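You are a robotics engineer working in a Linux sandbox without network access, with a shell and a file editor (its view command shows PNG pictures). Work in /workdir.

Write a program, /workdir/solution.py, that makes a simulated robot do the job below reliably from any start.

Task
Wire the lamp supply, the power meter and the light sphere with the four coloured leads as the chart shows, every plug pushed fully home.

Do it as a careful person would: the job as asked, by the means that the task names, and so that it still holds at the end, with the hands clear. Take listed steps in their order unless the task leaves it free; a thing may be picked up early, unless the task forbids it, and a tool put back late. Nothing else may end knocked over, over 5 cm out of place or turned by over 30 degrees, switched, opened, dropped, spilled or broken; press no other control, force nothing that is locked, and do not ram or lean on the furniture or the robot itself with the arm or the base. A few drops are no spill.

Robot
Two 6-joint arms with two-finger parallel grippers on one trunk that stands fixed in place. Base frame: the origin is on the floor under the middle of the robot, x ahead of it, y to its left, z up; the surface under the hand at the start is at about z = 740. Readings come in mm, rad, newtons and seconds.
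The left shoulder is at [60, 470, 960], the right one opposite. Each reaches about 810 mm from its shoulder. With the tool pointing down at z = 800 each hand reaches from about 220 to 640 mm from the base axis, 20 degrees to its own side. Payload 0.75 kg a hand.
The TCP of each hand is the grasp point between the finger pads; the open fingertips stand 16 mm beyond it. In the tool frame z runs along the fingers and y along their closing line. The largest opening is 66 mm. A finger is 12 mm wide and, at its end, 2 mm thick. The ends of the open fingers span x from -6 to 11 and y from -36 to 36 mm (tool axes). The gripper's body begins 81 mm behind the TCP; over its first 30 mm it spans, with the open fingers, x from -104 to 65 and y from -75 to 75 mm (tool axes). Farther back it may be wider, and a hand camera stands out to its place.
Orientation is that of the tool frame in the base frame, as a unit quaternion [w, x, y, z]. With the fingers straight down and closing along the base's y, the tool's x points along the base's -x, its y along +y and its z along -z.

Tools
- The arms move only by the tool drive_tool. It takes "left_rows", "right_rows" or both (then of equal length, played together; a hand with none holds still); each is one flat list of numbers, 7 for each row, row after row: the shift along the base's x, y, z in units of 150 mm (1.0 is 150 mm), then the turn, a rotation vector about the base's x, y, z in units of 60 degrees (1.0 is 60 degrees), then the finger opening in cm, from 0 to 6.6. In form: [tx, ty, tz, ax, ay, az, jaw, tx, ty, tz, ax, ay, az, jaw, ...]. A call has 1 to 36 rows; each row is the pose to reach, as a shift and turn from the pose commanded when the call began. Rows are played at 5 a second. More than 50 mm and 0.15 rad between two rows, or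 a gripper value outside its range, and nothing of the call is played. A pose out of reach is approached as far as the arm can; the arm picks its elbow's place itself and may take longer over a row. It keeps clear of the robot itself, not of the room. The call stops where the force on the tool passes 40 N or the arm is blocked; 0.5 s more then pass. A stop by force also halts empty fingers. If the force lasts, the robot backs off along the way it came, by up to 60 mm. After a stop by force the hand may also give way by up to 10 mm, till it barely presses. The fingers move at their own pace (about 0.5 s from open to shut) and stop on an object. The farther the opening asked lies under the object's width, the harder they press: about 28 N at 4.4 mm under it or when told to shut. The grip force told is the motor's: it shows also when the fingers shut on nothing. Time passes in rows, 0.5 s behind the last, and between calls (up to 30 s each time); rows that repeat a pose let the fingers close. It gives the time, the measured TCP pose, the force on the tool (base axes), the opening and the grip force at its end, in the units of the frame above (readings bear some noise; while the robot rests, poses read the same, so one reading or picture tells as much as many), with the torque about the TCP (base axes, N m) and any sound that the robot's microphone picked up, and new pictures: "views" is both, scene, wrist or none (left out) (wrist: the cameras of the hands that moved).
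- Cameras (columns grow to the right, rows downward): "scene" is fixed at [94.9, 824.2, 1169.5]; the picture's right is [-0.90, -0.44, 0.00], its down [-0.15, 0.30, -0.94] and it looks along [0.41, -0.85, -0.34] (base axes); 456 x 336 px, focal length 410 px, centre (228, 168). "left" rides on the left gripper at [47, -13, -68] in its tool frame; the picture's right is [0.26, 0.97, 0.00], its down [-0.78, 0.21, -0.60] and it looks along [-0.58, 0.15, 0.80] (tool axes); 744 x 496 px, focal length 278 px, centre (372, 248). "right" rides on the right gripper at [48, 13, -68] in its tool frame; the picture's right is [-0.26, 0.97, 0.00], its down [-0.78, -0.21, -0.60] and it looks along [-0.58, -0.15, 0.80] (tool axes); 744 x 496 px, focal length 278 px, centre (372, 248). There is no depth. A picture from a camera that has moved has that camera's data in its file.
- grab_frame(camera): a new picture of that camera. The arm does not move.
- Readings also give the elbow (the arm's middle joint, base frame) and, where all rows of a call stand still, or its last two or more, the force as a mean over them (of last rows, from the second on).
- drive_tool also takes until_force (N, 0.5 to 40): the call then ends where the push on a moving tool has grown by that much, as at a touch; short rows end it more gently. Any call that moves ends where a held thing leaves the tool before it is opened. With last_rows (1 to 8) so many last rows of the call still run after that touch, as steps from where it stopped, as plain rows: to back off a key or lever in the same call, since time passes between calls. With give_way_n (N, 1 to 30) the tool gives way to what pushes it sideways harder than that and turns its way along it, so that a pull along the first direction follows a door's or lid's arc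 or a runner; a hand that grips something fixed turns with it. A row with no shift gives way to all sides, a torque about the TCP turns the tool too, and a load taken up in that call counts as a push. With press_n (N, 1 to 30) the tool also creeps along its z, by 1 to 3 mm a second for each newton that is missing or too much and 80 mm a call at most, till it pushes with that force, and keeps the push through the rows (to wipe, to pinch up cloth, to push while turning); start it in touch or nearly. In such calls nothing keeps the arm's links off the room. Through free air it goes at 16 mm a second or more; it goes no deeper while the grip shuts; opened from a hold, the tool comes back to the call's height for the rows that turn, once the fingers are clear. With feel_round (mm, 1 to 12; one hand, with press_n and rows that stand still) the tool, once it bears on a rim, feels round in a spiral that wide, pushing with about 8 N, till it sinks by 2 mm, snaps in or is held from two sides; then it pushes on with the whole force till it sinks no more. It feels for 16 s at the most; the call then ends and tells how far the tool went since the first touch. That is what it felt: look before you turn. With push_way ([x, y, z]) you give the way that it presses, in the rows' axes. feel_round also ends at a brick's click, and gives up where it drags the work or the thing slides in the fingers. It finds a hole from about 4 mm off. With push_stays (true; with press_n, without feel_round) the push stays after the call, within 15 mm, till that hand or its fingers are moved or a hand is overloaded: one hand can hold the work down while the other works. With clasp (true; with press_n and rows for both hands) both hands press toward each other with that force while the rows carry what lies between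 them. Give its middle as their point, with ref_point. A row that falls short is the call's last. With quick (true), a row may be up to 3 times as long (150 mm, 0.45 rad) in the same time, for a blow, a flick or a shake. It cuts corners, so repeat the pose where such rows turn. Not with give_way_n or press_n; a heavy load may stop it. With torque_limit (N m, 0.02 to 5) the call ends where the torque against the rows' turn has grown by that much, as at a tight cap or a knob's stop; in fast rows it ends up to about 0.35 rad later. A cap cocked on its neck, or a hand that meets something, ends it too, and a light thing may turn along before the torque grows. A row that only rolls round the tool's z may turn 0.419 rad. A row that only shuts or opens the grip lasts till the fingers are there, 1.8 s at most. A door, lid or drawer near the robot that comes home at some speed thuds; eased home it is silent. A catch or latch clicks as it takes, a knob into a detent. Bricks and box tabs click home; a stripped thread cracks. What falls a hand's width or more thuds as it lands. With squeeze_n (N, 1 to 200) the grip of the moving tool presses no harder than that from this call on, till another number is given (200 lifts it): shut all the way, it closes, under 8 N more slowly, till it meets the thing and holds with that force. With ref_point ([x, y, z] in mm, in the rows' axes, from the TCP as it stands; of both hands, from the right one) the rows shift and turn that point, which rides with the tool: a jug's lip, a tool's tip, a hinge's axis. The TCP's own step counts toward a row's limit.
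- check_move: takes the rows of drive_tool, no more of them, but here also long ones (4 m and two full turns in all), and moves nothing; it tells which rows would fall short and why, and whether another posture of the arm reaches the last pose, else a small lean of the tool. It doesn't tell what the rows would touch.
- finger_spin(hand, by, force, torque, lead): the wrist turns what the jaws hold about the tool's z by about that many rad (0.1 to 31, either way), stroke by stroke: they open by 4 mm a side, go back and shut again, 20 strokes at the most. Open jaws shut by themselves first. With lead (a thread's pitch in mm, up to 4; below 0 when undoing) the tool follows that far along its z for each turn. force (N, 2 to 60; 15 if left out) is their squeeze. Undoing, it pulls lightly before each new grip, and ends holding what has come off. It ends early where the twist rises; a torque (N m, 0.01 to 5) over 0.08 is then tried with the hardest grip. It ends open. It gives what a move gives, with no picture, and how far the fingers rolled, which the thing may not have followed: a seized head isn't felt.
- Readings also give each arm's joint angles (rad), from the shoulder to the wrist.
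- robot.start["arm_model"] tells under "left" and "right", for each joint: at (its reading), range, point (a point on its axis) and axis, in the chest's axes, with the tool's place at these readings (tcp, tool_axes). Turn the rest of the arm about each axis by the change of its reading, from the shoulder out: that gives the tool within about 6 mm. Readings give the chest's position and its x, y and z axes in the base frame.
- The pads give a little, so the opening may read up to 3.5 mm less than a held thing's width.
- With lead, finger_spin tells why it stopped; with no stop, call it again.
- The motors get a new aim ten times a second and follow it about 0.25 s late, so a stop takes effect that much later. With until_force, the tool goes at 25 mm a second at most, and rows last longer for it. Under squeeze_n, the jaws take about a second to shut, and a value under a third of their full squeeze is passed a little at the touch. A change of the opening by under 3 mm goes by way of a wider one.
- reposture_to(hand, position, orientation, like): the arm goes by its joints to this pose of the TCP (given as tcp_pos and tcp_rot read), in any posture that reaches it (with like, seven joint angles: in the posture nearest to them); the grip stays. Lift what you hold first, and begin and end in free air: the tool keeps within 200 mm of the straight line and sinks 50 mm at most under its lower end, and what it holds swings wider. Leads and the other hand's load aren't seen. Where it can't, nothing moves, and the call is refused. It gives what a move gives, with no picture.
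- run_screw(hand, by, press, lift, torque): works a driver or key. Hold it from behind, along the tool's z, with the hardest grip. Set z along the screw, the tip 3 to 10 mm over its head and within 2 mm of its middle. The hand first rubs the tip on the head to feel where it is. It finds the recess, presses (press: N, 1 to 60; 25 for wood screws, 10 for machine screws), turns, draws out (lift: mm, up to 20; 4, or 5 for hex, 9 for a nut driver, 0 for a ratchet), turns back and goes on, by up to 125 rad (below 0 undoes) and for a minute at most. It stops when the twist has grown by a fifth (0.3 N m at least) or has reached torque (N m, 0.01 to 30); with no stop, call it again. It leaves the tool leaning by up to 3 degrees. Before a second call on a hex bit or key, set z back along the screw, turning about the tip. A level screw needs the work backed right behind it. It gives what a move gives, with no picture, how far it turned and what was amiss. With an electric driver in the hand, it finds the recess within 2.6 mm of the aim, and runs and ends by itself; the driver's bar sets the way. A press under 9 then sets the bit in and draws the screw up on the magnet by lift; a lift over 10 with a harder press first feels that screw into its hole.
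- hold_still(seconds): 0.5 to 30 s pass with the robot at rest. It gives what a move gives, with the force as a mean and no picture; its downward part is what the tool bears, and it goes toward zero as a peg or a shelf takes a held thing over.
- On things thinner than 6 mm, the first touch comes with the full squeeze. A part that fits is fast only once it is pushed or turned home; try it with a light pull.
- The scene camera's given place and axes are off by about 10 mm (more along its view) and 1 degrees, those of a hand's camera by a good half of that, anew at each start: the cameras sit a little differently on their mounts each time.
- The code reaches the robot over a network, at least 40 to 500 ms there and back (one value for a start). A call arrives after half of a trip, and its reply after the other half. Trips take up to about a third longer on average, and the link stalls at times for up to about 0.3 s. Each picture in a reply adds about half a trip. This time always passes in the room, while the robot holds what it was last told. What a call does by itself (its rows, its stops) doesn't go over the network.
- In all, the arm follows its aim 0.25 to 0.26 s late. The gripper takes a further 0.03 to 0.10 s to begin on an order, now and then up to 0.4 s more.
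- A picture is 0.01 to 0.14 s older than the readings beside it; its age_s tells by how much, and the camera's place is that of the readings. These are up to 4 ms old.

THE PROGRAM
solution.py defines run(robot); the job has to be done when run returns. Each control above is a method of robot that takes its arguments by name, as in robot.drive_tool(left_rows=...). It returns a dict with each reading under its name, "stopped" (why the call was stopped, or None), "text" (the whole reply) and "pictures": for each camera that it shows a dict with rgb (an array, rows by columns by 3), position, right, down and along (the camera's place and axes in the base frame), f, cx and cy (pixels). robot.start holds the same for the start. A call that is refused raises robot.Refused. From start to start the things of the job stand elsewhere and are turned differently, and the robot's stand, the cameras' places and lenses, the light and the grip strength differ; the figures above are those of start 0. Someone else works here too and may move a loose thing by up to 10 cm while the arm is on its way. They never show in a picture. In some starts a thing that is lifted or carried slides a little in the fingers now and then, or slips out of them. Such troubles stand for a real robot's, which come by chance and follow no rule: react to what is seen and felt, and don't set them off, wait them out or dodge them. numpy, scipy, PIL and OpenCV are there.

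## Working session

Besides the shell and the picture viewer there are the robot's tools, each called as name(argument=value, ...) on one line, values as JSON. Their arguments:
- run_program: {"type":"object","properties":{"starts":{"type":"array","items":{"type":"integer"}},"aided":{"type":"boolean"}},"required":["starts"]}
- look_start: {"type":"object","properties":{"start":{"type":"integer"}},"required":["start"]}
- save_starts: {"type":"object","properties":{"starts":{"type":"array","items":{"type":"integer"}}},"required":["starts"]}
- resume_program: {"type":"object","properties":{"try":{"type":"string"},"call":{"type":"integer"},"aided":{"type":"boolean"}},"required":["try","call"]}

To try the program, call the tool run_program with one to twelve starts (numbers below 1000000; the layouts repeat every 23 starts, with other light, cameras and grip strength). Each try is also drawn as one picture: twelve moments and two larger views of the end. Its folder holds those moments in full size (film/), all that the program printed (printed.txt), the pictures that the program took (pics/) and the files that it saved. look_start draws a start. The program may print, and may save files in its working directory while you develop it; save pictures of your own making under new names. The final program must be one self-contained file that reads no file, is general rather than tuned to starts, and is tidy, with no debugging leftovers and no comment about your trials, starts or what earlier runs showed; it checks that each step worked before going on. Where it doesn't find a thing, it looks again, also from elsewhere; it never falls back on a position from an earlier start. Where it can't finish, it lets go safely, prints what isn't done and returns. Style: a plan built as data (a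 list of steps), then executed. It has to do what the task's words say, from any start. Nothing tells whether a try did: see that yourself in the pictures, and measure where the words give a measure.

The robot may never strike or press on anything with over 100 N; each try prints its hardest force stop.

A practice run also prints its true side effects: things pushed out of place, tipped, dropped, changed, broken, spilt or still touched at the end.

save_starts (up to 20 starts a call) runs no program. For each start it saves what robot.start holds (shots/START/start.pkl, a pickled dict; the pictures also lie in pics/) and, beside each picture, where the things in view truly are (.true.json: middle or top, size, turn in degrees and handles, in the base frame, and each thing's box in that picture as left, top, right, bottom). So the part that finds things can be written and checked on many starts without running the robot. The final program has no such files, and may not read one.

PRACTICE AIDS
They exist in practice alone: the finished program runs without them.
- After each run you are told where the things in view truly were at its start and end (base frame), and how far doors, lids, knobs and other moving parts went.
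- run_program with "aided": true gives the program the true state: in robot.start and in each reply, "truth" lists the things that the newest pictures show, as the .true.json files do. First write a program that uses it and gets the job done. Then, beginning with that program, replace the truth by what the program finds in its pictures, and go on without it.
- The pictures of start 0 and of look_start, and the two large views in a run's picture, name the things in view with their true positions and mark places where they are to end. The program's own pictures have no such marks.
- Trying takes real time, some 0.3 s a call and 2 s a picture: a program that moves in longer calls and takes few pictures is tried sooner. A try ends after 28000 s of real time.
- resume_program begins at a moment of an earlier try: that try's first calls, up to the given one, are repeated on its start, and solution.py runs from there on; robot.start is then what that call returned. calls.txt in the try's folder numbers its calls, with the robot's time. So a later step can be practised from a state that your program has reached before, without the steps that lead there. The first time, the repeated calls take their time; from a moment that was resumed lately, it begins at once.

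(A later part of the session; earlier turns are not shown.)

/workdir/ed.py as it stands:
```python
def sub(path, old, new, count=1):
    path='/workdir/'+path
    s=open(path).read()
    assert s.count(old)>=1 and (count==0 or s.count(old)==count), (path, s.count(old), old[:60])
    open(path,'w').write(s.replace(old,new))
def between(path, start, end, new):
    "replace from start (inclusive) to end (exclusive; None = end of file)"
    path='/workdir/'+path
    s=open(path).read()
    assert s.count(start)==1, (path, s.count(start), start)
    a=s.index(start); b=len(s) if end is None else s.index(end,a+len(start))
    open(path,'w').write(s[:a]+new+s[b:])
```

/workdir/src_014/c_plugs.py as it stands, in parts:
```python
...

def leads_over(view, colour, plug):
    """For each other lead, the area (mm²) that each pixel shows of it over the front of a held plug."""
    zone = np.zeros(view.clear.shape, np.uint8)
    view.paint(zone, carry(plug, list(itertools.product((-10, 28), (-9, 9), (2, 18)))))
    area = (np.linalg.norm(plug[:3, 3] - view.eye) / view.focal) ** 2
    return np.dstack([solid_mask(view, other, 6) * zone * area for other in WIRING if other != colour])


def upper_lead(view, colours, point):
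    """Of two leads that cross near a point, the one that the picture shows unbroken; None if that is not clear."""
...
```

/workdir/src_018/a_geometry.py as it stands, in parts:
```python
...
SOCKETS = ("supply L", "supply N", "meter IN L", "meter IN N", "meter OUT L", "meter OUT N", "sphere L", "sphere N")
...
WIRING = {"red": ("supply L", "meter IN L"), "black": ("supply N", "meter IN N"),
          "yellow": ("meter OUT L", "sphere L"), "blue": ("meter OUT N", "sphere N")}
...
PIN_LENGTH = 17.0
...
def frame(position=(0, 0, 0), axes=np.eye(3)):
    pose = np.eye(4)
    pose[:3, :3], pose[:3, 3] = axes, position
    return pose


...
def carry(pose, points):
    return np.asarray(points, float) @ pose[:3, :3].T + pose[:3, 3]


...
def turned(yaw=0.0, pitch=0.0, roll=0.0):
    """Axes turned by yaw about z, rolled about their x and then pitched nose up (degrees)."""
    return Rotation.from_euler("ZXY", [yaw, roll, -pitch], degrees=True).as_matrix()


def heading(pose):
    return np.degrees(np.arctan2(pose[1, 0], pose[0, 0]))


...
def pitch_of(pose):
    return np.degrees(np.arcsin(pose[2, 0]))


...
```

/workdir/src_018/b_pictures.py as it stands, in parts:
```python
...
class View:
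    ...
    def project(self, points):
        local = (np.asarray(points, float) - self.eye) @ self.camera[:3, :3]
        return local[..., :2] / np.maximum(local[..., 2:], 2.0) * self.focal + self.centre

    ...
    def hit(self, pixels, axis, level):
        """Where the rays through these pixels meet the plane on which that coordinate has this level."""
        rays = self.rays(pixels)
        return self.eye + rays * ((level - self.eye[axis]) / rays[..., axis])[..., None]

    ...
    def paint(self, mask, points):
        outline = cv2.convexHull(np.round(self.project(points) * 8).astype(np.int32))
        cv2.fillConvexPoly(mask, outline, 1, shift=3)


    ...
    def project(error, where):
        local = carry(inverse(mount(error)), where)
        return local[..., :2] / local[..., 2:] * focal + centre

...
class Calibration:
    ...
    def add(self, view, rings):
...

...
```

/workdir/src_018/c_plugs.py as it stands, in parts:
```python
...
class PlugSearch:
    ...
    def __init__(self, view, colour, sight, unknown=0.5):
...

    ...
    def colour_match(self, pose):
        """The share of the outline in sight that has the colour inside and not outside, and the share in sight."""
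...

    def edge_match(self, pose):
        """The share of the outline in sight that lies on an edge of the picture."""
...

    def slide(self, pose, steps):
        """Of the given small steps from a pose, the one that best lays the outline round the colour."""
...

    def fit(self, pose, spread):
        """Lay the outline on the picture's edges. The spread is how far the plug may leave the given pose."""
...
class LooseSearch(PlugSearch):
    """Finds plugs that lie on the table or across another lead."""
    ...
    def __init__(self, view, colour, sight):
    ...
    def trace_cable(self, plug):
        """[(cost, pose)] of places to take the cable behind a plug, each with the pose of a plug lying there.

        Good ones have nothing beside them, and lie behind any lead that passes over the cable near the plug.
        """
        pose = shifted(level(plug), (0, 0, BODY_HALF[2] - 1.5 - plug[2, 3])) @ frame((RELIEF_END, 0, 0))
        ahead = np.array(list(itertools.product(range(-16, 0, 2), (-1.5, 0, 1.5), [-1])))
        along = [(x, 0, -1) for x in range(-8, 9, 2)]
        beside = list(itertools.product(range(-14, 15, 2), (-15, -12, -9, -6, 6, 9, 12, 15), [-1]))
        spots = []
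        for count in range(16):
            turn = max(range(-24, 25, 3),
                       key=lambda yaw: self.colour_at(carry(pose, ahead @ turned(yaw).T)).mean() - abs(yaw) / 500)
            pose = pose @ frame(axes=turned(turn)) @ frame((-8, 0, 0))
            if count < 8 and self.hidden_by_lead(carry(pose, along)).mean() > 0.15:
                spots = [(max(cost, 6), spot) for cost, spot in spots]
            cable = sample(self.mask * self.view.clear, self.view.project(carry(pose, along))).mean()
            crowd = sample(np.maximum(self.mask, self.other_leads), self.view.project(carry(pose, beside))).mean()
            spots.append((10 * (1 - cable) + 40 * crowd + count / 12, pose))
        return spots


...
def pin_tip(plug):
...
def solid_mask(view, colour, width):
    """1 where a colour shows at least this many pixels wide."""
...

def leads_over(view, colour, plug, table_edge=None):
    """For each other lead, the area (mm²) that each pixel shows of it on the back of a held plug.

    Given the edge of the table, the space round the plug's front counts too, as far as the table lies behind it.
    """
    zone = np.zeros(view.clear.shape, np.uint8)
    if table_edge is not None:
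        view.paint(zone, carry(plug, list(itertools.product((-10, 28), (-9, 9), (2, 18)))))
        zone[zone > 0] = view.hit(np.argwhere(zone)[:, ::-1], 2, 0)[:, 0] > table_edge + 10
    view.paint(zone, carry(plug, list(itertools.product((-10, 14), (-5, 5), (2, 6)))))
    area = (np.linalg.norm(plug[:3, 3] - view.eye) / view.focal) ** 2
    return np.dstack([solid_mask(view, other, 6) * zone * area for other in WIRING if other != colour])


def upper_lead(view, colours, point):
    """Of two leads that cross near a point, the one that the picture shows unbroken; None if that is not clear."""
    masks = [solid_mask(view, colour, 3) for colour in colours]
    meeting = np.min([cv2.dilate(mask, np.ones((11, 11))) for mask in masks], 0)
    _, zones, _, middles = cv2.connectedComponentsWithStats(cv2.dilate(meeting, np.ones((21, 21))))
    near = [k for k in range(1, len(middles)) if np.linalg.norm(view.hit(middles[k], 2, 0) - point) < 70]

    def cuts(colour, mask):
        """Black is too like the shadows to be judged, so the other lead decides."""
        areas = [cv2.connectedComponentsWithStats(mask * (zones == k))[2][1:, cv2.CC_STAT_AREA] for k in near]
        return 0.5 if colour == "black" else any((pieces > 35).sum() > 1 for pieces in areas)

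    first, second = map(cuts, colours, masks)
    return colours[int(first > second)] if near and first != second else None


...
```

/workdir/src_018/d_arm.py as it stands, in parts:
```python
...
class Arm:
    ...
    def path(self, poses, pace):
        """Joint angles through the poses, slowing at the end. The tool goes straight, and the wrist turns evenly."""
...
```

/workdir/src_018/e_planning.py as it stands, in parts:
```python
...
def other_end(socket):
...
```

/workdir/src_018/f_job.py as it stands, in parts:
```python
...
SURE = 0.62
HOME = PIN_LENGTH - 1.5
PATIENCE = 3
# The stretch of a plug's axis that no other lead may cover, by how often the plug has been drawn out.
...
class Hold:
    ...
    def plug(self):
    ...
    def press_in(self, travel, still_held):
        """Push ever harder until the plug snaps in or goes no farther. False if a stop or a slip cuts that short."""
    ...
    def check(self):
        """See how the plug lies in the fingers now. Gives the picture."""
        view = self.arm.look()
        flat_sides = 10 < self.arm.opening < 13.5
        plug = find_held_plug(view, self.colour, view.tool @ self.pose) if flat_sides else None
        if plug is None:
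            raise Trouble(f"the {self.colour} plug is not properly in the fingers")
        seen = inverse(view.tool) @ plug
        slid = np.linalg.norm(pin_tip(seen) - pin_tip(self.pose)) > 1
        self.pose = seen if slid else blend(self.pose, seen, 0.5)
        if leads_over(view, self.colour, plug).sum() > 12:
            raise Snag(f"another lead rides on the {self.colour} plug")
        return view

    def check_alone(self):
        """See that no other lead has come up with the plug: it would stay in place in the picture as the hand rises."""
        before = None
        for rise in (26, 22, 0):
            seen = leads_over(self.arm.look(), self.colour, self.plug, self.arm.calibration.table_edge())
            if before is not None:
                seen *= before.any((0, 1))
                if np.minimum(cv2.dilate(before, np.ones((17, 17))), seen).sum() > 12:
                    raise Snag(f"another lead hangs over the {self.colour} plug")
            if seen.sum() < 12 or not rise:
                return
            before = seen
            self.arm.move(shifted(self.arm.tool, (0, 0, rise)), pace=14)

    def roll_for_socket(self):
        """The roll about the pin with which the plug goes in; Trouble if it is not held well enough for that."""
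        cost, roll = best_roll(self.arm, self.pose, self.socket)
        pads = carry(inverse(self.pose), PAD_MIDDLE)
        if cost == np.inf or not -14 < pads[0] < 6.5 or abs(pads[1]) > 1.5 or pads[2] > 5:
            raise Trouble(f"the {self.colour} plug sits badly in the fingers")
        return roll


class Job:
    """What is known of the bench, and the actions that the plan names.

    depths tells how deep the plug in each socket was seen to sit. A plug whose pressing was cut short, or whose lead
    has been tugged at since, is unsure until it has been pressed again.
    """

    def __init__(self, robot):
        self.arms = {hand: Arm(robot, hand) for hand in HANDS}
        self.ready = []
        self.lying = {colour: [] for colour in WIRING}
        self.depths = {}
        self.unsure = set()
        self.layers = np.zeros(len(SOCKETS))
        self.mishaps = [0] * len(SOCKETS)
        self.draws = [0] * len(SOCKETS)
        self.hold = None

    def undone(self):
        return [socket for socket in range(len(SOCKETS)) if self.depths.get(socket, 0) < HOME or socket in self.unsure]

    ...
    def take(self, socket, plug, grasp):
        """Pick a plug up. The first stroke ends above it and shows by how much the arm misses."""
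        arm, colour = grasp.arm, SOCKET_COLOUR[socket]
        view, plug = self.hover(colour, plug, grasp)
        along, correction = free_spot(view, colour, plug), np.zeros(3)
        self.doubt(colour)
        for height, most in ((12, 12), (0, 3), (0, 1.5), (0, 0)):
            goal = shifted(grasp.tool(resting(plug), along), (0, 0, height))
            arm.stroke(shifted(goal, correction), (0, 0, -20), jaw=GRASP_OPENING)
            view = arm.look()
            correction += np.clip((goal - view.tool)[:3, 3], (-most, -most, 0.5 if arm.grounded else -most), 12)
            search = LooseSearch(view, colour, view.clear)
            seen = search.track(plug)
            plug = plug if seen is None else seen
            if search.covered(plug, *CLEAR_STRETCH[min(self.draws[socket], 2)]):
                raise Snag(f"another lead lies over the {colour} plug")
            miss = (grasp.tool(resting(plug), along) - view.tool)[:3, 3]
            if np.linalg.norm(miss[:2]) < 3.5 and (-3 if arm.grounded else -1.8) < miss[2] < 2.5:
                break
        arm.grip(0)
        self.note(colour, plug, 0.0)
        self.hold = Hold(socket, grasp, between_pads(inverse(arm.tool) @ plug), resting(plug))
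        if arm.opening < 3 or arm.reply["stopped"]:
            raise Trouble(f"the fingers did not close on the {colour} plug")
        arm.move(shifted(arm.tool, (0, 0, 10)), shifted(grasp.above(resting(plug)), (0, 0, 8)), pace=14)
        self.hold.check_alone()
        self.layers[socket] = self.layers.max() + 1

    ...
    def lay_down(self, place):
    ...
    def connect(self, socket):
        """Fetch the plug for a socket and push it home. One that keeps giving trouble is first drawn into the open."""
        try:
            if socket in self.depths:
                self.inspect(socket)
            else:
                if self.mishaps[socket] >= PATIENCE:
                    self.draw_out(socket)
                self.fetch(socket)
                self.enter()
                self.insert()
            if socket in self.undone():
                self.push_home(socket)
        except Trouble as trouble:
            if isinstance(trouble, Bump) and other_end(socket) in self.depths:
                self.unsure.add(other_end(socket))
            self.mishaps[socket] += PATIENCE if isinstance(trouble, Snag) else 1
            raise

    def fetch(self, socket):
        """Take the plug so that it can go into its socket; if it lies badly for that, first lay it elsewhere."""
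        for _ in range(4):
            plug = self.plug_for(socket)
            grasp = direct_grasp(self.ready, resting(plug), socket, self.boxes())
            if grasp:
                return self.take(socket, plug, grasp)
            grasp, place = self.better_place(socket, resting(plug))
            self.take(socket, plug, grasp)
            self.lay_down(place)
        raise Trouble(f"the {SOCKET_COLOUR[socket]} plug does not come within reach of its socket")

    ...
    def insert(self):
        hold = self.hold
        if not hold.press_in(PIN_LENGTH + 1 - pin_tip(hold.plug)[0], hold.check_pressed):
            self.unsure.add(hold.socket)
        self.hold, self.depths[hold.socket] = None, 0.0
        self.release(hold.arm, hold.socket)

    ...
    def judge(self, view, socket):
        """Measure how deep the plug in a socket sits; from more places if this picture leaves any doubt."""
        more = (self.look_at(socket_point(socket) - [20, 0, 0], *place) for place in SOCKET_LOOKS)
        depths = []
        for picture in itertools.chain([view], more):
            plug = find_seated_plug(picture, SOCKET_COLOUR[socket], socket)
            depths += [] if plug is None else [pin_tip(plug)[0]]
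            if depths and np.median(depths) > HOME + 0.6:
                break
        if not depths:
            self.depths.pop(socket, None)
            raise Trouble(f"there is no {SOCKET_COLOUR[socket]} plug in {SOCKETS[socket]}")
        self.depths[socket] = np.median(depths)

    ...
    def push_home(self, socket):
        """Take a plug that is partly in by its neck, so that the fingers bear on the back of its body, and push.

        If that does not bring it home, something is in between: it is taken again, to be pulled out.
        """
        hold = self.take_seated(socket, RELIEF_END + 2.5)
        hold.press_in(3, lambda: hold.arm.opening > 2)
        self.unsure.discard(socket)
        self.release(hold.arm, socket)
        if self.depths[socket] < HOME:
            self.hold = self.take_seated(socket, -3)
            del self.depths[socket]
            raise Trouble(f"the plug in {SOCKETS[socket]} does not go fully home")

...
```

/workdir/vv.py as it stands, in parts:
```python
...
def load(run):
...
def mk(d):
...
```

```bash
cd /workdir && cat devhead.py build.sh ed.py tr.sh lg.sh
```

```text
# ---- dev
import pickle,time,traceback,sys
np.set_printoptions(precision=1,suppress=True,linewidth=200)
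VIEWS=[];CALLS=[];LIMIT=800
class Enough(Exception): pass
class Spy:
    def __init__(s,r):
        s.r=r;s.start=r.start;s.Refused=r.Refused;s.n=0;s.truth=r.start.get('truth');s.base=set(r.start)|{'taken','truth','left_mean force','right_mean force','stops so far'}
    def __getattr__(s,k):
        def f(**a):
            if s.n>LIMIT: raise Enough()
            rep=getattr(s.r,k)(**a);s.n+=1
            if rep.get('truth'): s.truth=rep['truth']
            odd={k[:40]:rep[k] for k in rep if k not in s.base and 'allow a turn' not in k and 'stopped in' not in k}
            if odd or rep.get('stopped'): print('      !call',s.n,(rep.get('stopped') or '')[:80],odd or '')
            return rep
        return f
def ps(p):
    e=Rotation.from_matrix(p[:3,:3]).as_euler('ZYX',degrees=True)
    return f"({p[0,3]:.0f},{p[1,3]:.0f},{p[2,3]:.1f} y{e[0]:.0f} u{-e[1]:.0f} r{e[2]:.0f})"
def wrap(owner,name,after=None,before=None):
    old=owner[name] if isinstance(owner,dict) else getattr(owner,name)
    def new(*a,**k):
        if before: before(*a,**k)
        r=old(*a,**k)
        if after: after(r,*a,**k)
        return r
    owner.__setitem__(name,new) if isinstance(owner,dict) else setattr(owner,name,new)
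def callers():
    f=sys._getframe();out=[]
    while f:
        if f.f_code.co_name in Job.__dict__: out.append(f.f_code.co_name)
        f=f.f_back
    return out
def _look(v,a):
    v.id=len(VIEWS)
    VIEWS.append(dict(hand=a.hand,tag='<'.join(callers()[:2]),call=a.robot.n,rgb=cv2.imencode('.png',v.rgb.astype(np.uint8))[1],f=v.focal,angles=v.angles,opening=v.opening,tool=v.tool,mount=a.calibration.mount,truth=a.robot.truth,base=a.calibration.base(),force=a.force))
wrap(Arm,'look',_look)
wrap(Arm,'command',lambda r,a,aims,jaw=None:CALLS.append(dict(call=a.robot.n,hand=a.hand,tag=callers()[0],aims=np.array(aims),aim=a.aim,angles=a.angles,tool=a.tool,force=a.force,opening=a.opening)))
def _obs(r,job,v):
    VIEWS[v.id].update(tool=v.tool,mount=inverse(v.tool)@v.camera,plugs=sum(r.values(),[]),seated=dict(job.depths))
    if 'calibrate' not in callers(): print('    see',v.id,VIEWS[v.id]['tag'][:5],' '.join(c+''.join(map(ps,P)) for c,P in r.items() if P))
wrap(Job,'observe',_obs)
def _cal(r,job,h):
    c=job.arms[h].calibration;VIEWS[-1].update(values=c.values,chain=vars(c.chain))
    print('  CAL',h,c.values[:3],c.values[3:9]*1000,'mount',c.mount[:3,3],len(c.sightings))
wrap(Job,'calibrate',_cal)
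wrap(Job,'take',lambda r,job,k,p,g:print('    GRIP',g.arm.opening,g.arm.reply[g.arm.hand+'_grasp_force']),lambda job,k,p,g:print('  TAKE',k,SOCKET_COLOUR[k],ps(p),g.arm.hand,'tilt',g.tilt,'roll',g.roll,'yaw',g.yaw,'cost %.1f'%g.cost,'call',g.arm.robot.n))
wrap(Job,'lay_down',None,lambda job,g:print('  LAY',ps(g),'call',job.hold.arm.robot.n))
wrap(Job,'enter',None,lambda job:print('  ENTER',job.hold.socket,job.hold.arm.hand,np.array(best_roll(job.hold.arm,job.hold.pose,job.hold.socket)),'call',job.hold.arm.robot.n))
wrap(Job,'push_home',None,lambda job,k:print('  PUSH_HOME',k))
wrap(Job,'judge',lambda r,job,v,k:print('    depth',k,len(VIEWS)-1,'%.1f'%job.depths[k]))
wrap(globals(),'best_order',lambda r,l,s,y:print('ORDER',r,y,' '.join(f'{k}{ps(p)}' for k,p in l.items())))
def _held(r,v,c,e):
    VIEWS[v.id].update(plug=e if r is None else r,colour=c,expected=e)
    if r is None: print('    held',v.id,'NONE')
    else: print('    held',v.id,'m%.2f'%PlugSearch(v,c,v.clear).edge_match(r),'slip',(difference(e,r)*[1,1,1,57,57,57])[[0,1,2,3,4]],'pads',carry(inverse(r)@v.tool,(3.4,0,12)),'up %.1f'%np.degrees(r[2,0]),'tip',pin_tip(r))
wrap(globals(),'find_held_plug',_held)
wrap(globals(),'find_hole',lambda r,v,e,p,reach:print('      hole',None if r is e else r[1:],'TIP',pin_tip(p)-r))
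wrap(globals(),'find_seated_plug',lambda r,v,c,k:VIEWS[v.id].update(colour=c,socket=k,plugs=[] if r is None else [r]))
def _track(r,s,g):
    VIEWS[s.view.id].update(plugs=[] if r is None else [r],expected=g);print('    track',s.view.id,r is not None and ps(r))
wrap(LooseSearch,'track',_track)
def _stroke(r,a,t,ru,jaw=None):
    if 'enter' not in callers(): print('    down err',(a.tool-t)[:3,3],'tips %.1f'%min(carry(a.tool,[(8.3,12,16),(8.3,-12,16),(-1.5,0,16)])[:,2]),'F',a.force)
wrap(Arm,'stroke',_stroke)
wrap(Arm,'push',lambda r,a,sh,f,p:print('    push',np.array(sh),f,'went',(a.tool-a.t0)[:3,3],'F',a.force),lambda a,sh,f,p:setattr(a,'t0',a.tool))
wrap(Job,'draw_out',lambda r,job,k:print('  DRAWN',ps(job.lying[SOCKET_COLOUR[k]][-1].pose)),lambda job,k:print('  DRAW_OUT',k))
wrap(globals(),'leads_over',lambda r,v,c,p,e=None:r.sum()>5 and print('    over',v.id,r.sum((0,1))))
wrap(globals(),'upper_lead',lambda r,v,c,p:print('    upper',v.id,c,p,r))
wrap(Arm,'grip',lambda r,a,j:j==0 and 'take' not in callers() and print('    grip',a.opening,'tips',carry(a.tool,FINGERTIP),a.force))
_run=run
def run(robot):
    robot=Spy(robot);t0=time.process_time()
    try: _run(robot)
    except Exception: traceback.print_exc()
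    finally:
        print('cpu',round(time.process_time()-t0),'calls',robot.n,'views',len(VIEWS))
        pickle.dump(VIEWS,open('views.pkl','wb'));pickle.dump(CALLS,open('moves.pkl','wb'));print(' '*3000)
#!/bin/bash
# build.sh [dev parts]: src -> lib.py and solution.py (no argument: the final program)
cd /workdir
cat src/*.py > lib.py
cat lib.py "$@" > solution.py
python3 -m py_compile solution.py
def sub(path, old, new, count=1):
    path='/workdir/'+path
    s=open(path).read()
    assert s.count(old)>=1 and (count==0 or s.count(old)==count), (path, s.count(old), old[:60])
    open(path,'w').write(s.replace(old,new))
def between(path, start, end, new):
    "replace from start (inclusive) to end (exclusive; None = end of file)"
    path='/workdir/'+path
    s=open(path).read()
    assert s.count(start)==1, (path, s.count(start), start)
    a=s.index(start); b=len(s) if end is None else s.index(end,a+len(start))
    open(path,'w').write(s[:a]+new+s[b:])
#!/bin/bash
# tr.sh run-prefix: troubles per try
for d in runs/$1*; do echo "== ${d#runs/} $(grep -E '^cpu' $d/printed.txt) $(grep -c '  TAKE' $d/printed.txt) takes $(grep -c "snap" $d/printed.txt) snaps"; awk '/^    (held|see|track|depth)/{v=($1=="depth")?$3:$2} /^(connect|inspect|find|park|calibrate|letting|Not done|Traceback|[A-Za-z]*Error)|PUSH_HOME|DRAW|!call.*(stopped|reach|thud|pop)/ && !/: done$/ && !/still empty/{print "  v" v, substr($0,1,110)}' $d/printed.txt; done
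#!/bin/bash
# lg.sh run from to : log lines between two view ids
awk -v a=$2 -v b=$3 '/^    (held|see|track|depth)/{v=($1=="depth")?$3:$2} v>=a && v<=b' runs/$1/printed.txt | grep -v ": done$" | sed -E 's/\[ +/[/g; s/ +\]/]/g; s/  +/ /g; s/-0\.([] ])/0\1/g' | cut -c1-${4:-150}
```

```bash
cd /workdir && python3 - <<'E'
from ed import *
between('src/c_plugs.py','def leads_over(','def upper_lead(','''def leads_over(view, colour, plug):
    """How many square millimetres of a held plug's back are covered by other leads."""
    back = np.zeros(view.clear.shape, np.uint8)
    view.paint(back, carry(plug, list(itertools.product((-15, 15), (-5.5, 5.5), (0, 6)))))
    pixels = sum(np.count_nonzero(solid_mask(view, other, 6) * back) for other in WIRING if other != colour)
    return pixels * (np.linalg.norm(plug[:3, 3] - view.eye) / view.focal) ** 2


''')
sub('src/c_plugs.py','range(-14, 15, 2), (-15, -12, -9, -6, 6, 9, 12, 15), [-1]','range(-24, 25, 2), (-15, -12, -9, -6, 6, 9, 12, 15), [-1]')
sub('src/c_plugs.py','40 * crowd + count / 12','50 * crowd + abs(count - 4) / 6')
between('src/f_job.py','    def check_alone(self):','    def roll_for_socket','')
sub('src/f_job.py','leads_over(view, self.colour, plug).sum() > 12','leads_over(view, self.colour, plug) > 10')
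sub('src/f_job.py','''        self.hold.check_alone()
''','')
sub('src/f_job.py','''            self.take(socket, plug, grasp)
            self.lay_down(place)
''','''            self.take(socket, plug, grasp)
            self.hold.check()
            self.lay_down(place)
''')
sub('src/f_job.py','''HOME = PIN_LENGTH - 1.5
''','''# How deep a pin has to be seen in its socket: as it is put in, and once it has been pressed a second time.
CLEARLY_HOME, HOME = PIN_LENGTH - 0.4, PIN_LENGTH - 1.5
''')
between('src/f_job.py','    depths tells how deep','    """\n\n    def __init__(self, robot):\n        self.arms','''    depths tells how deep the plug in each socket was seen to sit, and wanted what counts as home for it. No depth
    counts for a plug whose pressing was cut short, or that may have been tugged at, until it has been pressed again.
''')
sub('src/f_job.py','''        self.unsure = set()
''','''        self.wanted = np.full(len(SOCKETS), CLEARLY_HOME)
''')
sub('src/f_job.py','''[socket for socket in range(len(SOCKETS)) if self.depths.get(socket, 0) < HOME or socket in self.unsure]''','''[socket for socket, wanted in enumerate(self.wanted) if self.depths.get(socket, 0) < wanted]''')
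sub('src/f_job.py','''            if isinstance(trouble, Bump) and other_end(socket) in self.depths:
                self.unsure.add(other_end(socket))
''','''            if isinstance(trouble, Bump):
                self.wanted[list(self.depths)] = np.inf
''')
sub('src/f_job.py','''        if not hold.press_in(PIN_LENGTH + 1 - pin_tip(hold.plug)[0], hold.check_pressed):
            self.unsure.add(hold.socket)
        self.hold, self.depths[hold.socket] = None, 0.0
''','''        pressed = hold.press_in(PIN_LENGTH + 1 - pin_tip(hold.plug)[0], hold.check_pressed)
        self.wanted[hold.socket] = CLEARLY_HOME if pressed else np.inf
        self.hold, self.depths[hold.socket] = None, 0.0
''')
sub('src/f_job.py','np.median(depths) > HOME + 0.6','np.median(depths) > CLEARLY_HOME')
sub('src/f_job.py','''        self.unsure.discard(socket)
''','''        self.wanted[socket] = HOME
''')
E
grep -h "    depth" runs/01[78]_*/printed.txt | awk '{print $4}' | sort -n | awk '{a[NR]=$1} END{print NR, a[1],a[2],a[3],a[4],a[5],a[6],a[8],a[10],a[15],a[20],a[30],a[int(NR/2)],a[NR]}'; ./lg.sh 018_start181 45 135 140 | head -120
```

```text
409 13.8 13.9 14.3 14.5 14.6 14.8 15.7 16.1 16.2 16.3 16.5 17.5 19.8
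 see 45 hover black(-89,196,6.2 y4 u1 r-0)(-101,322,8.9 y2 u0 r8)
 down err [1.2 -4.9 -5.8] tips 6.3 F [-5.7 -11.1 3.8]
 track 46 (-88,196,5.4 y4 u1 r0)
 down err [0.6 1.6 7.8] tips 13.2 F [-8.9 -18. 13.1]
 track 47 (-87,198,5.1 y4 u2 r0)
 down err [1. 1.1 0.1] tips 5.9 F [-1. -1.8 1.6]
 track 48 (-86,198,5.1 y3 u2 r1)
 down err [-0.6 -0.9 -3.] tips 1.4 F [-5.9 -11.4 2.7]
 track 49 (-87,198,5.2 y3 u2 r-0)
 GRIP 12.0 32.6
 ENTER 3 right [0.4 0.] call 122
 held 51 m1.00 slip [0.6 -0.5 -0.1 -1. 0.1] pads [-4.9 0.5 5.] up 0.9 tip [-69.6 194.5 32.]
 held 52 m0.88 slip [0.5 -0.4 -0.1 -0.4 -0.7] pads [-5. 0.5 5.1] up 0.3 tip [-15.7 40.3 44.2]
 hole [35.5 45.8] TIP [-15.9 5.1 -1.7]
 held 53 m1.00 slip [0.6 -0.2 -0.6 -0.5 -0.4] pads [-5.3 0.5 5.6] up 0.1 tip [-3.7 34.9 44.7]
 hole [35.5 45.9] TIP [-4. -0.5 -1.]
connect meter IN N: the black plug sits badly in the fingers
 LAY (-70,135,6.5 y0 u-0 r0) call 129
 see 54 look_ black(-91,324,7.1 y57 u0 r4)
 see 55 look_ black(-91,324,6.5 y57 u1 r1)(-41,143,6.4 y9 u-1 r-3) blue(-83,-24,6.5 y-22 u-0 r1)
 TAKE 3 black (-41,143,6.4 y9 u-1 r-3) right tilt 29 roll 0 yaw 0.0 cost 2.2 call 139
 see 56 hover black(-40,143,9.0 y9 u-9 r-3)
 down err [1.8 -4.4 -6.3] tips 10.5 F [2.2 1.4 2.6]
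 track 57 (-40,143,8.3 y9 u-9 r-1)
 down err [-1.7 -4.8 -9.5] tips 0.8 F [-7.6 -13.7 3.5]
 track 58 (-39,143,7.8 y9 u-9 r-3)
 down err [-0.7 -5. -9.1] tips 3.9 F [-5.5 -9.6 3.1]
 track 59 (-38,143,6.6 y10 u-5 r-3)
 down err [-0.8 -0.4 -2.8] tips 7.6 F [-4.9 -8. 3.3]
 track 60 (-42,142,7.1 y10 u1 r-7)
 GRIP 11.8 33.5
 ENTER 3 right [1. 0.] call 153
 held 62 m0.86 slip [2.2 -0.3 1.4 -0.3 10.5] pads [-1.7 0.3 4.7] up -10.0 tip [-27.8 141.6 27.3]
 held 63 m0.82 slip [1.5 -0.2 -0.7 -0.1 -1.1] pads [-3.1 0.4 5.5] up 1.5 tip [-12.6 41.7 39.3]
 hole [35.7 45.6] TIP [-12.6 6. -6.3]
connect meter IN N: the black plug sits badly in the fingers
 LAY (-105,35,6.5 y0 u-0 r0) call 157
 see 64 look_ black(-111,248,6.5 y76 u0 r4)
 see 65 look_ black(-110,248,6.5 y76 u0 r-5) blue(-83,-24,6.5 y-23 u-1 r1)
 see 66 look_ black(-110,247,6.4 y75 u-0 r-6)(-106,35,6.3 y1 u-1 r-1) blue(-83,-24,6.3 y-23 u-1 r0)(-133,-144,6.4 y-23 u0 r-2)
 TAKE 3 black (-106,35,6.3 y1 u-1 r-1) right tilt 23 roll 0 yaw 0.0 cost 0.5 call 168
 see 67 hover black(-106,36,10.9 y1 u-16 r-4) blue(-132,-145,6.5 y-20 u1 r3)
 down err [0 -3.6 -1.6] tips 18.0 F [0.5 0.8 2.9]
 track 68 (-105,35,8.2 y2 u-12 r-3)
 down err [-2.6 -3.4 -1.5] tips 4.6 F [-0.9 0.4 3.]
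 track 69 (-105,35,6.4 y2 u-4 r1)
 down err [0.1 0.9 0.] tips 3.4 F [-2.8 -3.7 2.3]
 track 70 (-105,34,7.8 y3 u2 r-24)
 down err [0.5 -0.2 -0.1] tips 2.3 F [-3.5 -5.6 4.]
 track 71 (-109,35,8.3 y3 u1 r-2)
 GRIP 11.9 32.7
 ENTER 3 right [1.3 0.] call 182
 held 73 m1.00 slip [3.7 -0.3 1.2 -0.1 14.6] pads [-0.5 0.2 -1.8] up -13.5 tip [-96.1 31.5 39.7]
 !call 184 stopped in row 8 (right hand): the held thing left the tool; the commanded pose 
connect meter IN N: the right hand lost what it held
 DRAW_OUT 3
 see 74 look_ black(-113,241,6.9 y59 u0 r15)
 see 75 look_ blue(-83,-24,6.5 y-23 u-0 r-4)
 see 76 look_ black(-111,18,6.9 y-7 u0 r-1) blue(-83,-24,6.2 y-23 u-0 r-1)(-133,-144,6.4 y-23 u-0 r-1)
 see 77 look_ black(-110,16,6.5 y1 u-1 r7) blue(-83,-24,6.6 y-22 u0 r3)
 see 78 look_ 
 see 79 look_ black(-110,19,6.3 y-8 u-1 r-1) yellow(-51,-241,6.6 y11 u-0 r-2) blue(-133,-144,6.7 y-22 u1 r2)(-83,-23,6.4 y-23 u-1 r1)
 see 80 look_ black(-111,19,6.4 y-8 u-1 r-3) blue(-83,-23,6.4 y-23 u-0 r4)
 see 81 look_ black(-111,245,7.0 y59 u0 r12)
 down err [-1. -7.1 -5.1] tips 6.2 F [-0.2 0.7 3.1]
 down err [-3.4 -6.2 -4.7] tips 1.7 F [0.8 -0.5 3.3]
 down err [-2.6 -7.4 -5.] tips 1.0 F [-0.7 -1.4 3.3]
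 push [0 0 -1] (0, 0, -2) went [0. 0. 0.] F [-1.1 -1.1 9.3]
 grip 1.5 tips [-149.5 24.5 0.6] [-2.7 -4.7 8.1]
 DRAWN (-159,57,6.5 y-50 u-0 r0)
 see 83 look_ black(-118,242,6.6 y59 u0 r5)
 see 84 look_ black(-118,242,6.7 y65 u1 r0)(-171,55,6.6 y-56 u-1 r-6) blue(-133,-144,6.4 y-22 u-0 r-0)
 TAKE 3 black (-171,55,6.6 y-56 u-1 r-6) right tilt 23 roll -10 yaw 0.0 cost 1.1 call 222
 see 85 hover black(-172,55,11.4 y-49 u-16 r-0)
 see 86 hover black(-173,51,6.7 y-44 u2 r-26) blue(-84,-23,6.4 y-22 u0 r1)
 see 87 hover black(-173,55,11.3 y-50 u-15 r-4) blue(-84,-23,6.8 y-22 u0 r-2)
 see 88 hover black(-173,54,11.0 y-50 u-16 r-5) blue(-84,-23,6.5 y-22 u0 r0)
 down err [0.2 -1.5 -0.3] tips 18.1 F [0.5 0.7 3.2]
 track 89 (-172,51,6.7 y-47 u-1 r-8)
 down err [-1. 3.3 1.6] tips 2.2 F [-3.9 -9.3 2.6]
 track 90 (-171,54,11.7 y-50 u-21 r-3)
 down err [-0.3 -1.9 0.5] tips 6.4 F [0.4 0.1 2.]
 track 91 (-172,54,12.0 y-50 u-19 r-1)
 down err [-2.9 -0.7 0.5] tips 7.7 F [-0.2 -0.2 2.9]
 track 92 (-172,52,6.8 y-45 u-2 r11)
 GRIP 11.8 33.3
 ENTER 3 right [1.2 0.] call 242
 held 94 m1.00 slip [1.1 -0.6 -1.8 0. 4.9] pads [-8.9 0.7 7.3] up 11.5 tip [-156.5 38.3 49.2]
connect meter IN N: the black plug sits badly in the fingers
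 LAY (-105,35,6.5 y0 u-0 r0) call 243
 see 95 look_ black(-114,240,6.7 y57 u-0 r8)
 see 96 look_ black(-100,25,6.4 y-2 u-0 r-2) blue(-83,-24,6.4 y-22 u-0 r0)(-133,-144,6.4 y-23 u0 r-1)
 see 97 look_ black(-100,25,6.4 y-1 u-1 r2) blue(-133,-144,6.5 y-22 u-0 r2)
 see 98 look_ black(-100,23,6.7 y5 u-1 r11) blue(-83,-24,6.6 y-22 u0 r3)
 see 99 look_ 
 see 100 look_ black(-100,26,6.4 y-2 u-1 r-2) yellow(-51,-241,6.6 y12 u0 r-2) blue(-133,-144,6.7 y-22 u1 r2)(-83,-24,6.4 y-22 u-1 r1)
 see 101 look_ black(-101,25,6.4 y-2 u-0 r-3) blue(-84,-24,6.4 y-23 u-0 r3)
 see 102 look_ black(-114,240,6.9 y58 u0 r8)(-93,25,6.7 y-16 u1 r-2)
 TAKE 3 black (-93,25,6.7 y-16 u1 r-2) right tilt 23 roll 0 yaw 0.0 cost 0.5 call 266
 see 103 hover black(-101,26,11.6 y-2 u-16 r1) blue(-132,-146,6.3 y-21 u1 r2)
 see 104 hover black(-101,25,10.8 y-2 u-15 r-4) yellow(-55,-242,6.5 y7 u0 r-1) blue(-133,-145,6.2 y-22 u-0 r5)
 down err [-1.2 -3.6 -4.5] tips 15.0 F [0.6 1.4 1.9]
 track 105 (-97,24,5.8 y-1 u-4 r1)
 down err [-0.9 0. -3.1] tips 2.7 F [-1.4 -3.2 2.7]
 track 106 (-99,23,7.4 y3 u-0 r-1)
 down err [0.2 -0.8 -2.5] tips 2.0 F [-4. -4.8 3.7]
 track 107 (-99,23,7.3 y2 u-3 r2)
 GRIP 11.9 33.0
 ENTER 3 right [0.6 0.] call 280
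 held 109 m1.00 slip [2.2 -0.4 0.8 0.1 6.4] pads [-4. 0.3 -1.] up -9.4 tip [-84.6 19.8 37.]
 held 110 m0.88 slip [0. -0.3 0. 0.5 0.2] pads [-4. 0.6 -1.1] up -0.4 tip [-15.9 38.8 35.8]
 hole [35.4 45.6] TIP [-15.9 3.8 -9.7]
 held 111 m0.76 slip [-0.1 0.1 0.1 0. -0.1] pads [-3.9 0.4 -1.1] up -0.1 tip [-3.9 36.8 46.1]
 hole [35.4 45.9] TIP [-3.8 1.2 0.1]
 held 112 m0.71 slip [-0.4 0.1 0.4 0 -0.7] pads [-3.6 0.4 -1.5] up 0.5 tip [3.2 37. 46.4]
 hole [35.5 45.8] TIP [3.3 1.3 0.2]
 push [4.2 0. 0.] (2, 0, 0) went [4.1 -1.5 -0.6] F [-6.3 -7.5 1.3]
 held 113 m0.76 slip [-0.3 0.1 0.4 0 -0.7] pads [-3.5 0.3 -1.6] up 0.7 tip [7.5 35.4 46.3]
 push [10.3 0. 0.] [10.1 -0.2 0.] went [8.3 0.9 -0.6] F [-18.4 -10.3 2.1]
 held 114 m0.76 slip [-0.5 0.3 1. -0.1 -3.1] pads [-3.2 0.1 -2.3] up 3.2 tip [15.3 37. 48.5]
```

```bash
cd /workdir && cat t20.py | head -40; cat vv.py
```

```text
from vv import *
import glob,os
from multiprocessing import Pool
def areas(v,colour,plug,box,width):
    zone=np.zeros(v.clear.shape,np.uint8);v.paint(zone,carry(plug,list(itertools.product(*box))))
    a=(np.linalg.norm(plug[:3,3]-v.eye)/v.focal)**2
    return np.array([(solid_mask(v,o,width)*zone).sum()*a*(o!=colour) for o in WIRING])
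def one(run):
    import re
    D=load(run);out=[];takes=[]
    for l in open(f'runs/{run}/printed.txt'):
        if l.startswith('  TAKE'):
            w=l.split();takes.append((int(w[-1]),w[2],float(w[w.index('tilt')+1]),float(w[w.index('yaw')+1])))
    seq=[]
    for i,d in enumerate(D):
        if d['tag'].startswith('take') and d['opening']<19:
            _,c,tilt,yaw=[t for t in takes if t[0]<=d['call']][-1];v=mk(d)
            e=v.tool@inverse(Grasp(None,tilt,0,yaw).tool(np.eye(4)));p=find_held_plug(v,c,e);ok=p is not None;p=p if ok else e
            seq.append((i,c,ok,areas(v,c,p,((-15,15),(-5.5,5.5),(0,6)),6),areas(v,c,p,((-10,28),(-9,9),(2,14)),10)))
        elif seq:
            if max(s[3].max() for s in seq)>2 or len(seq)>1 and np.min([s[4] for s in seq],0).max()>5:
                out.append(f"{run} {seq[0][1]} "+' '.join(f"{s[0]}{'' if s[2] else '?'}: body {s[3].max():.0f} wide {s[4].round().astype(int)}" for s in seq))
            seq=[]
    return out
if __name__=='__main__':
    runs=[os.path.basename(r) for p in ('013','014','016','017','018') for r in sorted(glob.glob(f'runs/{p}_*'))]
    print(*sum(Pool(2).map(one,runs),[]),sep='\n')
import pickle,sys
from lib import *
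np.set_printoptions(precision=1,suppress=True,linewidth=200)
_c={}
def load(run):
    if run not in _c:
        _c.clear();_c[run]=pickle.load(open(f'runs/{run}/views.pkl','rb'))
    return _c[run]
def mk(d):
    v=View(dict(rgb=cv2.imdecode(d['rgb'],1),f=d['f'],cx=372,cy=248),d['angles'],d['opening']);v.settle(d['tool'],d['mount']);v.d=d;return v
def draw(v,poses=(),sc=1,centre=None,size=None,label='',pts=()):
    im=v.rgb.astype(np.uint8)
    c=np.array([371.5,247.5]) if centre is None else np.array(centre);W,H=size or (int(744*sc),int(496*sc))
    A=np.array([[-sc,0,W/2+sc*c[0]],[0,-sc,H/2+sc*c[1]]]);im=cv2.warpAffine(im,A,(W,H),flags=cv2.INTER_CUBIC)
    dot=lambda u,col:cv2.circle(im,tuple(np.round(A@np.r_[u,1]).astype(int)),1,col,-1)
    for p in poses:
        for u in v.project(carry(p,plug_outline(v,p)[0])): dot(u,(255,255,255) if v.sees(u) else (255,0,255))
        dot(v.project(carry(p,[PIN_TIP,0,0])),(0,255,255))
    for u in pts: dot(u,(255,255,0))
    cv2.putText(im,label,(3,14),0,0.45,(255,255,0),1);return im
def sheet(ims,cols,out='tmp/m.png'):
    ims=list(ims)
    while len(ims)%cols: ims.append(ims[0]*0)
    cv2.imwrite(out,np.vstack([np.hstack(ims[i:i+cols]) for i in range(0,len(ims),cols)])[...,::-1])
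if __name__=='__main__':
    # vv.py run cols scale ids...   scale>1: crop round the fingertips
    D=load(sys.argv[1]);sc=float(sys.argv[3]);ims=[]
    for i in sys.argv[4:]:
        if '_start' in i: D=load(i);continue
        d=D[int(i)];v=mk(d)
        ims.append(draw(v,[d['plug']] if 'plug' in d else d.get('plugs',[]),sc,*((v.project(carry(v.tool,[-2,0,12])),(int(150*sc),int(170*sc))) if sc>1 else (None,None)),label=f"{i} {d['tag']}"))
    sheet(ims,int(sys.argv[2]))
```

```bash
cd /workdir && ./build.sh devhead.py && cat > t21.py <<'E'
from vv import *
import glob,os
from multiprocessing import Pool
def scores(s,guess):
    middle=s.view.project(guess[:3,3])
    starts=[guess]+[frame(s.view.hit(middle,2,h),turned(heading(guess),p)@turned(roll=r)) for r in (0,-30,30) for h,p in s.RESTS]
    out=[]
    for st in starts:
        pose=s.fit(s.slide(st,s.STEPS),s.SPREAD);m,seen=s.colour_match(pose)
        raised=max(0,abs(pose[2,3]-6.5)-1.5)+max(0,abs(pitch_of(pose))-3)/3
        out.append((raised,m,s.edge_match(pose),seen,pose))
    return out
def one(run):
    D=load(run);out=[];takes=[]
    for l in open(f'runs/{run}/printed.txt'):
        if l.startswith('  TAKE'):
            w=l.split();takes.append((int(w[-1]),w[2]))
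    for i,d in enumerate(D):
        if d['tag'].startswith('take') and d['opening']>19 and d.get('plugs'):
            c=[t for t in takes if t[0]<=d['call']][-1][1];p=d['plugs'][0]
            if p[2,3]>9.5 or abs(pitch_of(p))>6:
                v=mk(d);S=scores(LooseSearch(v,c,v.clear),p)
                f=lambda e:(e[1]+e[2])/2-0.3*(1-e[3])
                flat=max([e for e in S if e[0]<1],key=f,default=None);up=max([e for e in S if e[0]>=1],key=f,default=None)
                t=lambda e:'-' if e is None else f"{f(e):.2f} (c{e[1]:.2f} e{e[2]:.2f} s{e[3]:.2f})"
                out.append(f"{run} {i} {c} z{p[2,3]:.1f} u{pitch_of(p):.0f} up {t(up)} flat {t(flat)}")
    return out
if __name__=='__main__':
    runs=[os.path.basename(r) for p in ('013','014','017','018') for r in sorted(glob.glob(f'runs/{p}_*'))]
    print(*sum(Pool(2).map(one,runs),[]),sep='\n')
E
time python3 t21.py > tmp/t21.txt; wc -l tmp/t21.txt; awk '{print $3}' tmp/t21.txt | sort | uniq -c; grep black tmp/t21.txt | head -70
```

```text
44 tmp/t21.txt
     28 black
      6 blue
     10 red
013_start119 17 black z10.0 u-1 up 0.76 (c0.93 e0.58 s1.00) flat 0.58 (c0.83 e0.35 s0.95)
013_start121 71 black z9.4 u11 up 0.92 (c0.95 e0.93 s0.93) flat 0.59 (c0.70 e0.55 s0.88)
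013_start121 72 black z9.7 u12 up 0.86 (c0.88 e0.83 s1.00) flat 0.60 (c0.78 e0.41 s1.00)
013_start126 53 black z15.6 u-24 up 0.74 (c1.00 e0.61 s0.78) flat 0.82 (c0.83 e0.97 s0.73)
013_start132 16 black z10.6 u-20 up 0.59 (c0.73 e0.54 s0.84) flat 0.53 (c0.68 e0.47 s0.84)
013_start132 17 black z6.1 u8 up 0.77 (c0.92 e0.76 s0.77) flat 0.77 (c0.95 e0.74 s0.77)
013_start137 131 black z7.4 u-8 up 0.90 (c0.90 e0.90 s1.00) flat 0.72 (c0.96 e0.49 s1.00)
014_start145 137 black z9.8 u2 up 0.72 (c0.86 e0.64 s0.90) flat 0.49 (c0.69 e0.30 s0.98)
014_start152 62 black z15.5 u-22 up 0.71 (c0.84 e0.64 s0.91) flat 0.66 (c0.71 e0.61 s1.00)
014_start153 14 black z11.1 u-4 up 0.77 (c0.97 e0.72 s0.76) flat 0.64 (c0.82 e0.61 s0.77)
014_start153 15 black z9.6 u-1 up 0.70 (c0.86 e0.53 s1.00) flat 0.52 (c0.73 e0.32 s1.00)
014_start159 73 black z12.7 u-3 up 0.83 (c1.00 e0.83 s0.72) flat 0.71 (c0.74 e0.84 s0.72)
017_start168 35 black z13.5 u-5 up 0.64 (c0.79 e0.57 s0.85) flat 0.41 (c0.65 e0.26 s0.84)
017_start168 37 black z12.4 u-8 up 0.61 (c0.76 e0.54 s0.86) flat 0.42 (c0.58 e0.36 s0.84)
017_start168 115 black z12.3 u-8 up 0.62 (c0.66 e0.62 s0.92) flat 0.44 (c0.74 e0.23 s0.86)
018_start175 38 black z10.6 u-4 up 0.73 (c0.97 e0.61 s0.81) flat 0.62 (c0.84 e0.40 s1.00)
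018_start175 39 black z12.9 u-4 up 0.76 (c0.86 e0.66 s1.00) flat 0.59 (c0.77 e0.41 s1.00)
018_start175 46 black z14.0 u-6 up 0.61 (c0.83 e0.49 s0.84) flat 0.45 (c0.67 e0.33 s0.82)
018_start176 17 black z9.6 u-3 up 0.69 (c0.88 e0.61 s0.83) flat 0.48 (c0.66 e0.30 s1.00)
018_start176 18 black z12.8 u-11 up 0.63 (c0.66 e0.69 s0.83) flat 0.51 (c0.69 e0.43 s0.85)
018_start178 40 black z13.4 u-22 up 0.72 (c0.81 e0.83 s0.67) flat 0.68 (c0.83 e0.65 s0.81)
018_start179 94 black z9.6 u-2 up 0.70 (c0.83 e0.63 s0.90) flat 0.60 (c0.74 e0.53 s0.88)
018_start179 137 black z12.4 u-20 up 0.50 (c0.75 e0.45 s0.67) flat 0.65 (c0.82 e0.60 s0.79)
018_start181 57 black z8.3 u-9 up 0.92 (c0.97 e1.00 s0.79) flat 0.78 (c0.91 e0.78 s0.80)
018_start181 58 black z7.8 u-9 up 0.83 (c0.92 e0.75 s0.97) flat 0.73 (c1.00 e0.47 s1.00)
018_start181 68 black z8.2 u-12 up 0.94 (c1.00 e0.97 s0.84) flat 0.82 (c0.97 e0.76 s0.85)
018_start181 90 black z11.7 u-21 up 0.72 (c0.65 e0.84 s0.90) flat 0.50 (c0.67 e0.35 s0.98)
018_start181 91 black z12.0 u-19 up 0.90 (c0.98 e0.81 s1.00) flat 0.77 (c0.91 e0.62 s1.00)
real	0m10.852s
user	0m13.062s
sys	0m2.542s
```

```bash
cd /workdir && ls runs | awk -F_ '{print $1}' | uniq -c | tr '\n' ' '; python3 - <<'E'
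from vv import *
D=load('010_start47')
d=[d for d in D if d['tag'].startswith('hover')][0]
print(d['truth'][:30] if d['truth'] else None)
E
```

```text
      1 003       3 004       1 005       1 006       1 007      12 008       2 009       8 010      12 011       3 012      12 013      12 014       1 015       3 016      12 017      12 018 [{'name': 'red lead', 'centre': [402.0, 67.0, 744.0], 'corners': [[481.0, 124.0, 746.0], [377.0, 119.0, 742.0], [365.0, 21.0, 746.0], [467.0, -6.0, 746.0]], 'top_z': 746.0}, {'name': 'red plug', 'centre': [510.0, 121.0, 746.0], 'size': [13.0, 13.0, 59.0], 'yaw': -96.0, 'tilt': 90, 'foot_top_z': [740.0, 753.0]}, {'name': 'red plug', 'centre': [495.0, -9.0, 746.0], 'size': [13.0, 13.0, 59.0], 'yaw': -96.0, 'tilt': 90, 'foot_top_z': [740.0, 753.0]}, {'name': 'black lead', 'centre': [325.0, 349.0, 743.0], 'corners': [[418.0, 376.0, 746.0], [315.0, 402.0, 742.0], [278.0, 319.0, 741.0], [361.0, 259.0, 746.0]], 'top_z': 746.0}, {'name': 'black plug', 'centre': [444.0, 363.0, 746.0], 'size': [13.0, 13.0, 59.0], 'yaw': -116.0, 'tilt': 90, 'foot_top_z': [740.0, 753.0]}, {'name': 'black plug', 'centre': [387.0, 247.0, 746.0], 'size': [13.0, 13.0, 59.0], 'yaw': -116.0, 'tilt': 90, 'foot_top_z': [740.0, 753.0]}, {'name': 'yellow lead', 'centre': [353.0, -91.0, 744.0], 'corners': [[443.0, -56.0, 746.0], [341.0, -35.0, 746.0], [311.0, -130.0, 742.0], [398.0, -177.0, 746.0]], 'top_z': 746.0}, {'name': 'yellow plug', 'centre': [470.0, -66.0, 746.0], 'size': [13.0, 13.0, 59.0], 'yaw': -110.0, 'tilt': 90, 'foot_top_z': [740.0, 753.0]}, {'name': 'yellow plug', 'centre': [424.0, -187.0, 746.0], 'size': [13.0, 13.0, 59.0], 'yaw': -111.0, 'tilt': 90, 'foot_top_z': [740.0, 753.0]}, {'name': 'blue lead', 'centre': [402.0, -40.0, 743.0], 'corners': [[474.0,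 -106.0, 746.0], [476.0, 24.0, 746.0], [374.0, 8.0, 742.0], [366.0, -80.0, 742.0]], 'top_z': 746.0}, {'name': 'blue plug', 'centre': [504.0, 24.0, 746.0], 'size': [13.0, 13.0, 59.0], 'yaw': -91.0, 'tilt': 90, 'foot_top_z': [740.0, 753.0]}, {'name': 'blue plug', 'centre': [502.0, -106.0, 746.0], 'size': [13.0, 13.0, 59.0], 'yaw': -91.0, 'tilt': 90, 'foot_top_z': [740.0, 753.0]}, {'name': 'wiring chart', 'centre': [843.0, 114.0, 903.0], 'size': [420.0, 180.0, 325.0], 'yaw': -92.0, 'tilt': 0, 'foot_top_z': [740.0, 1065.0]}]
```

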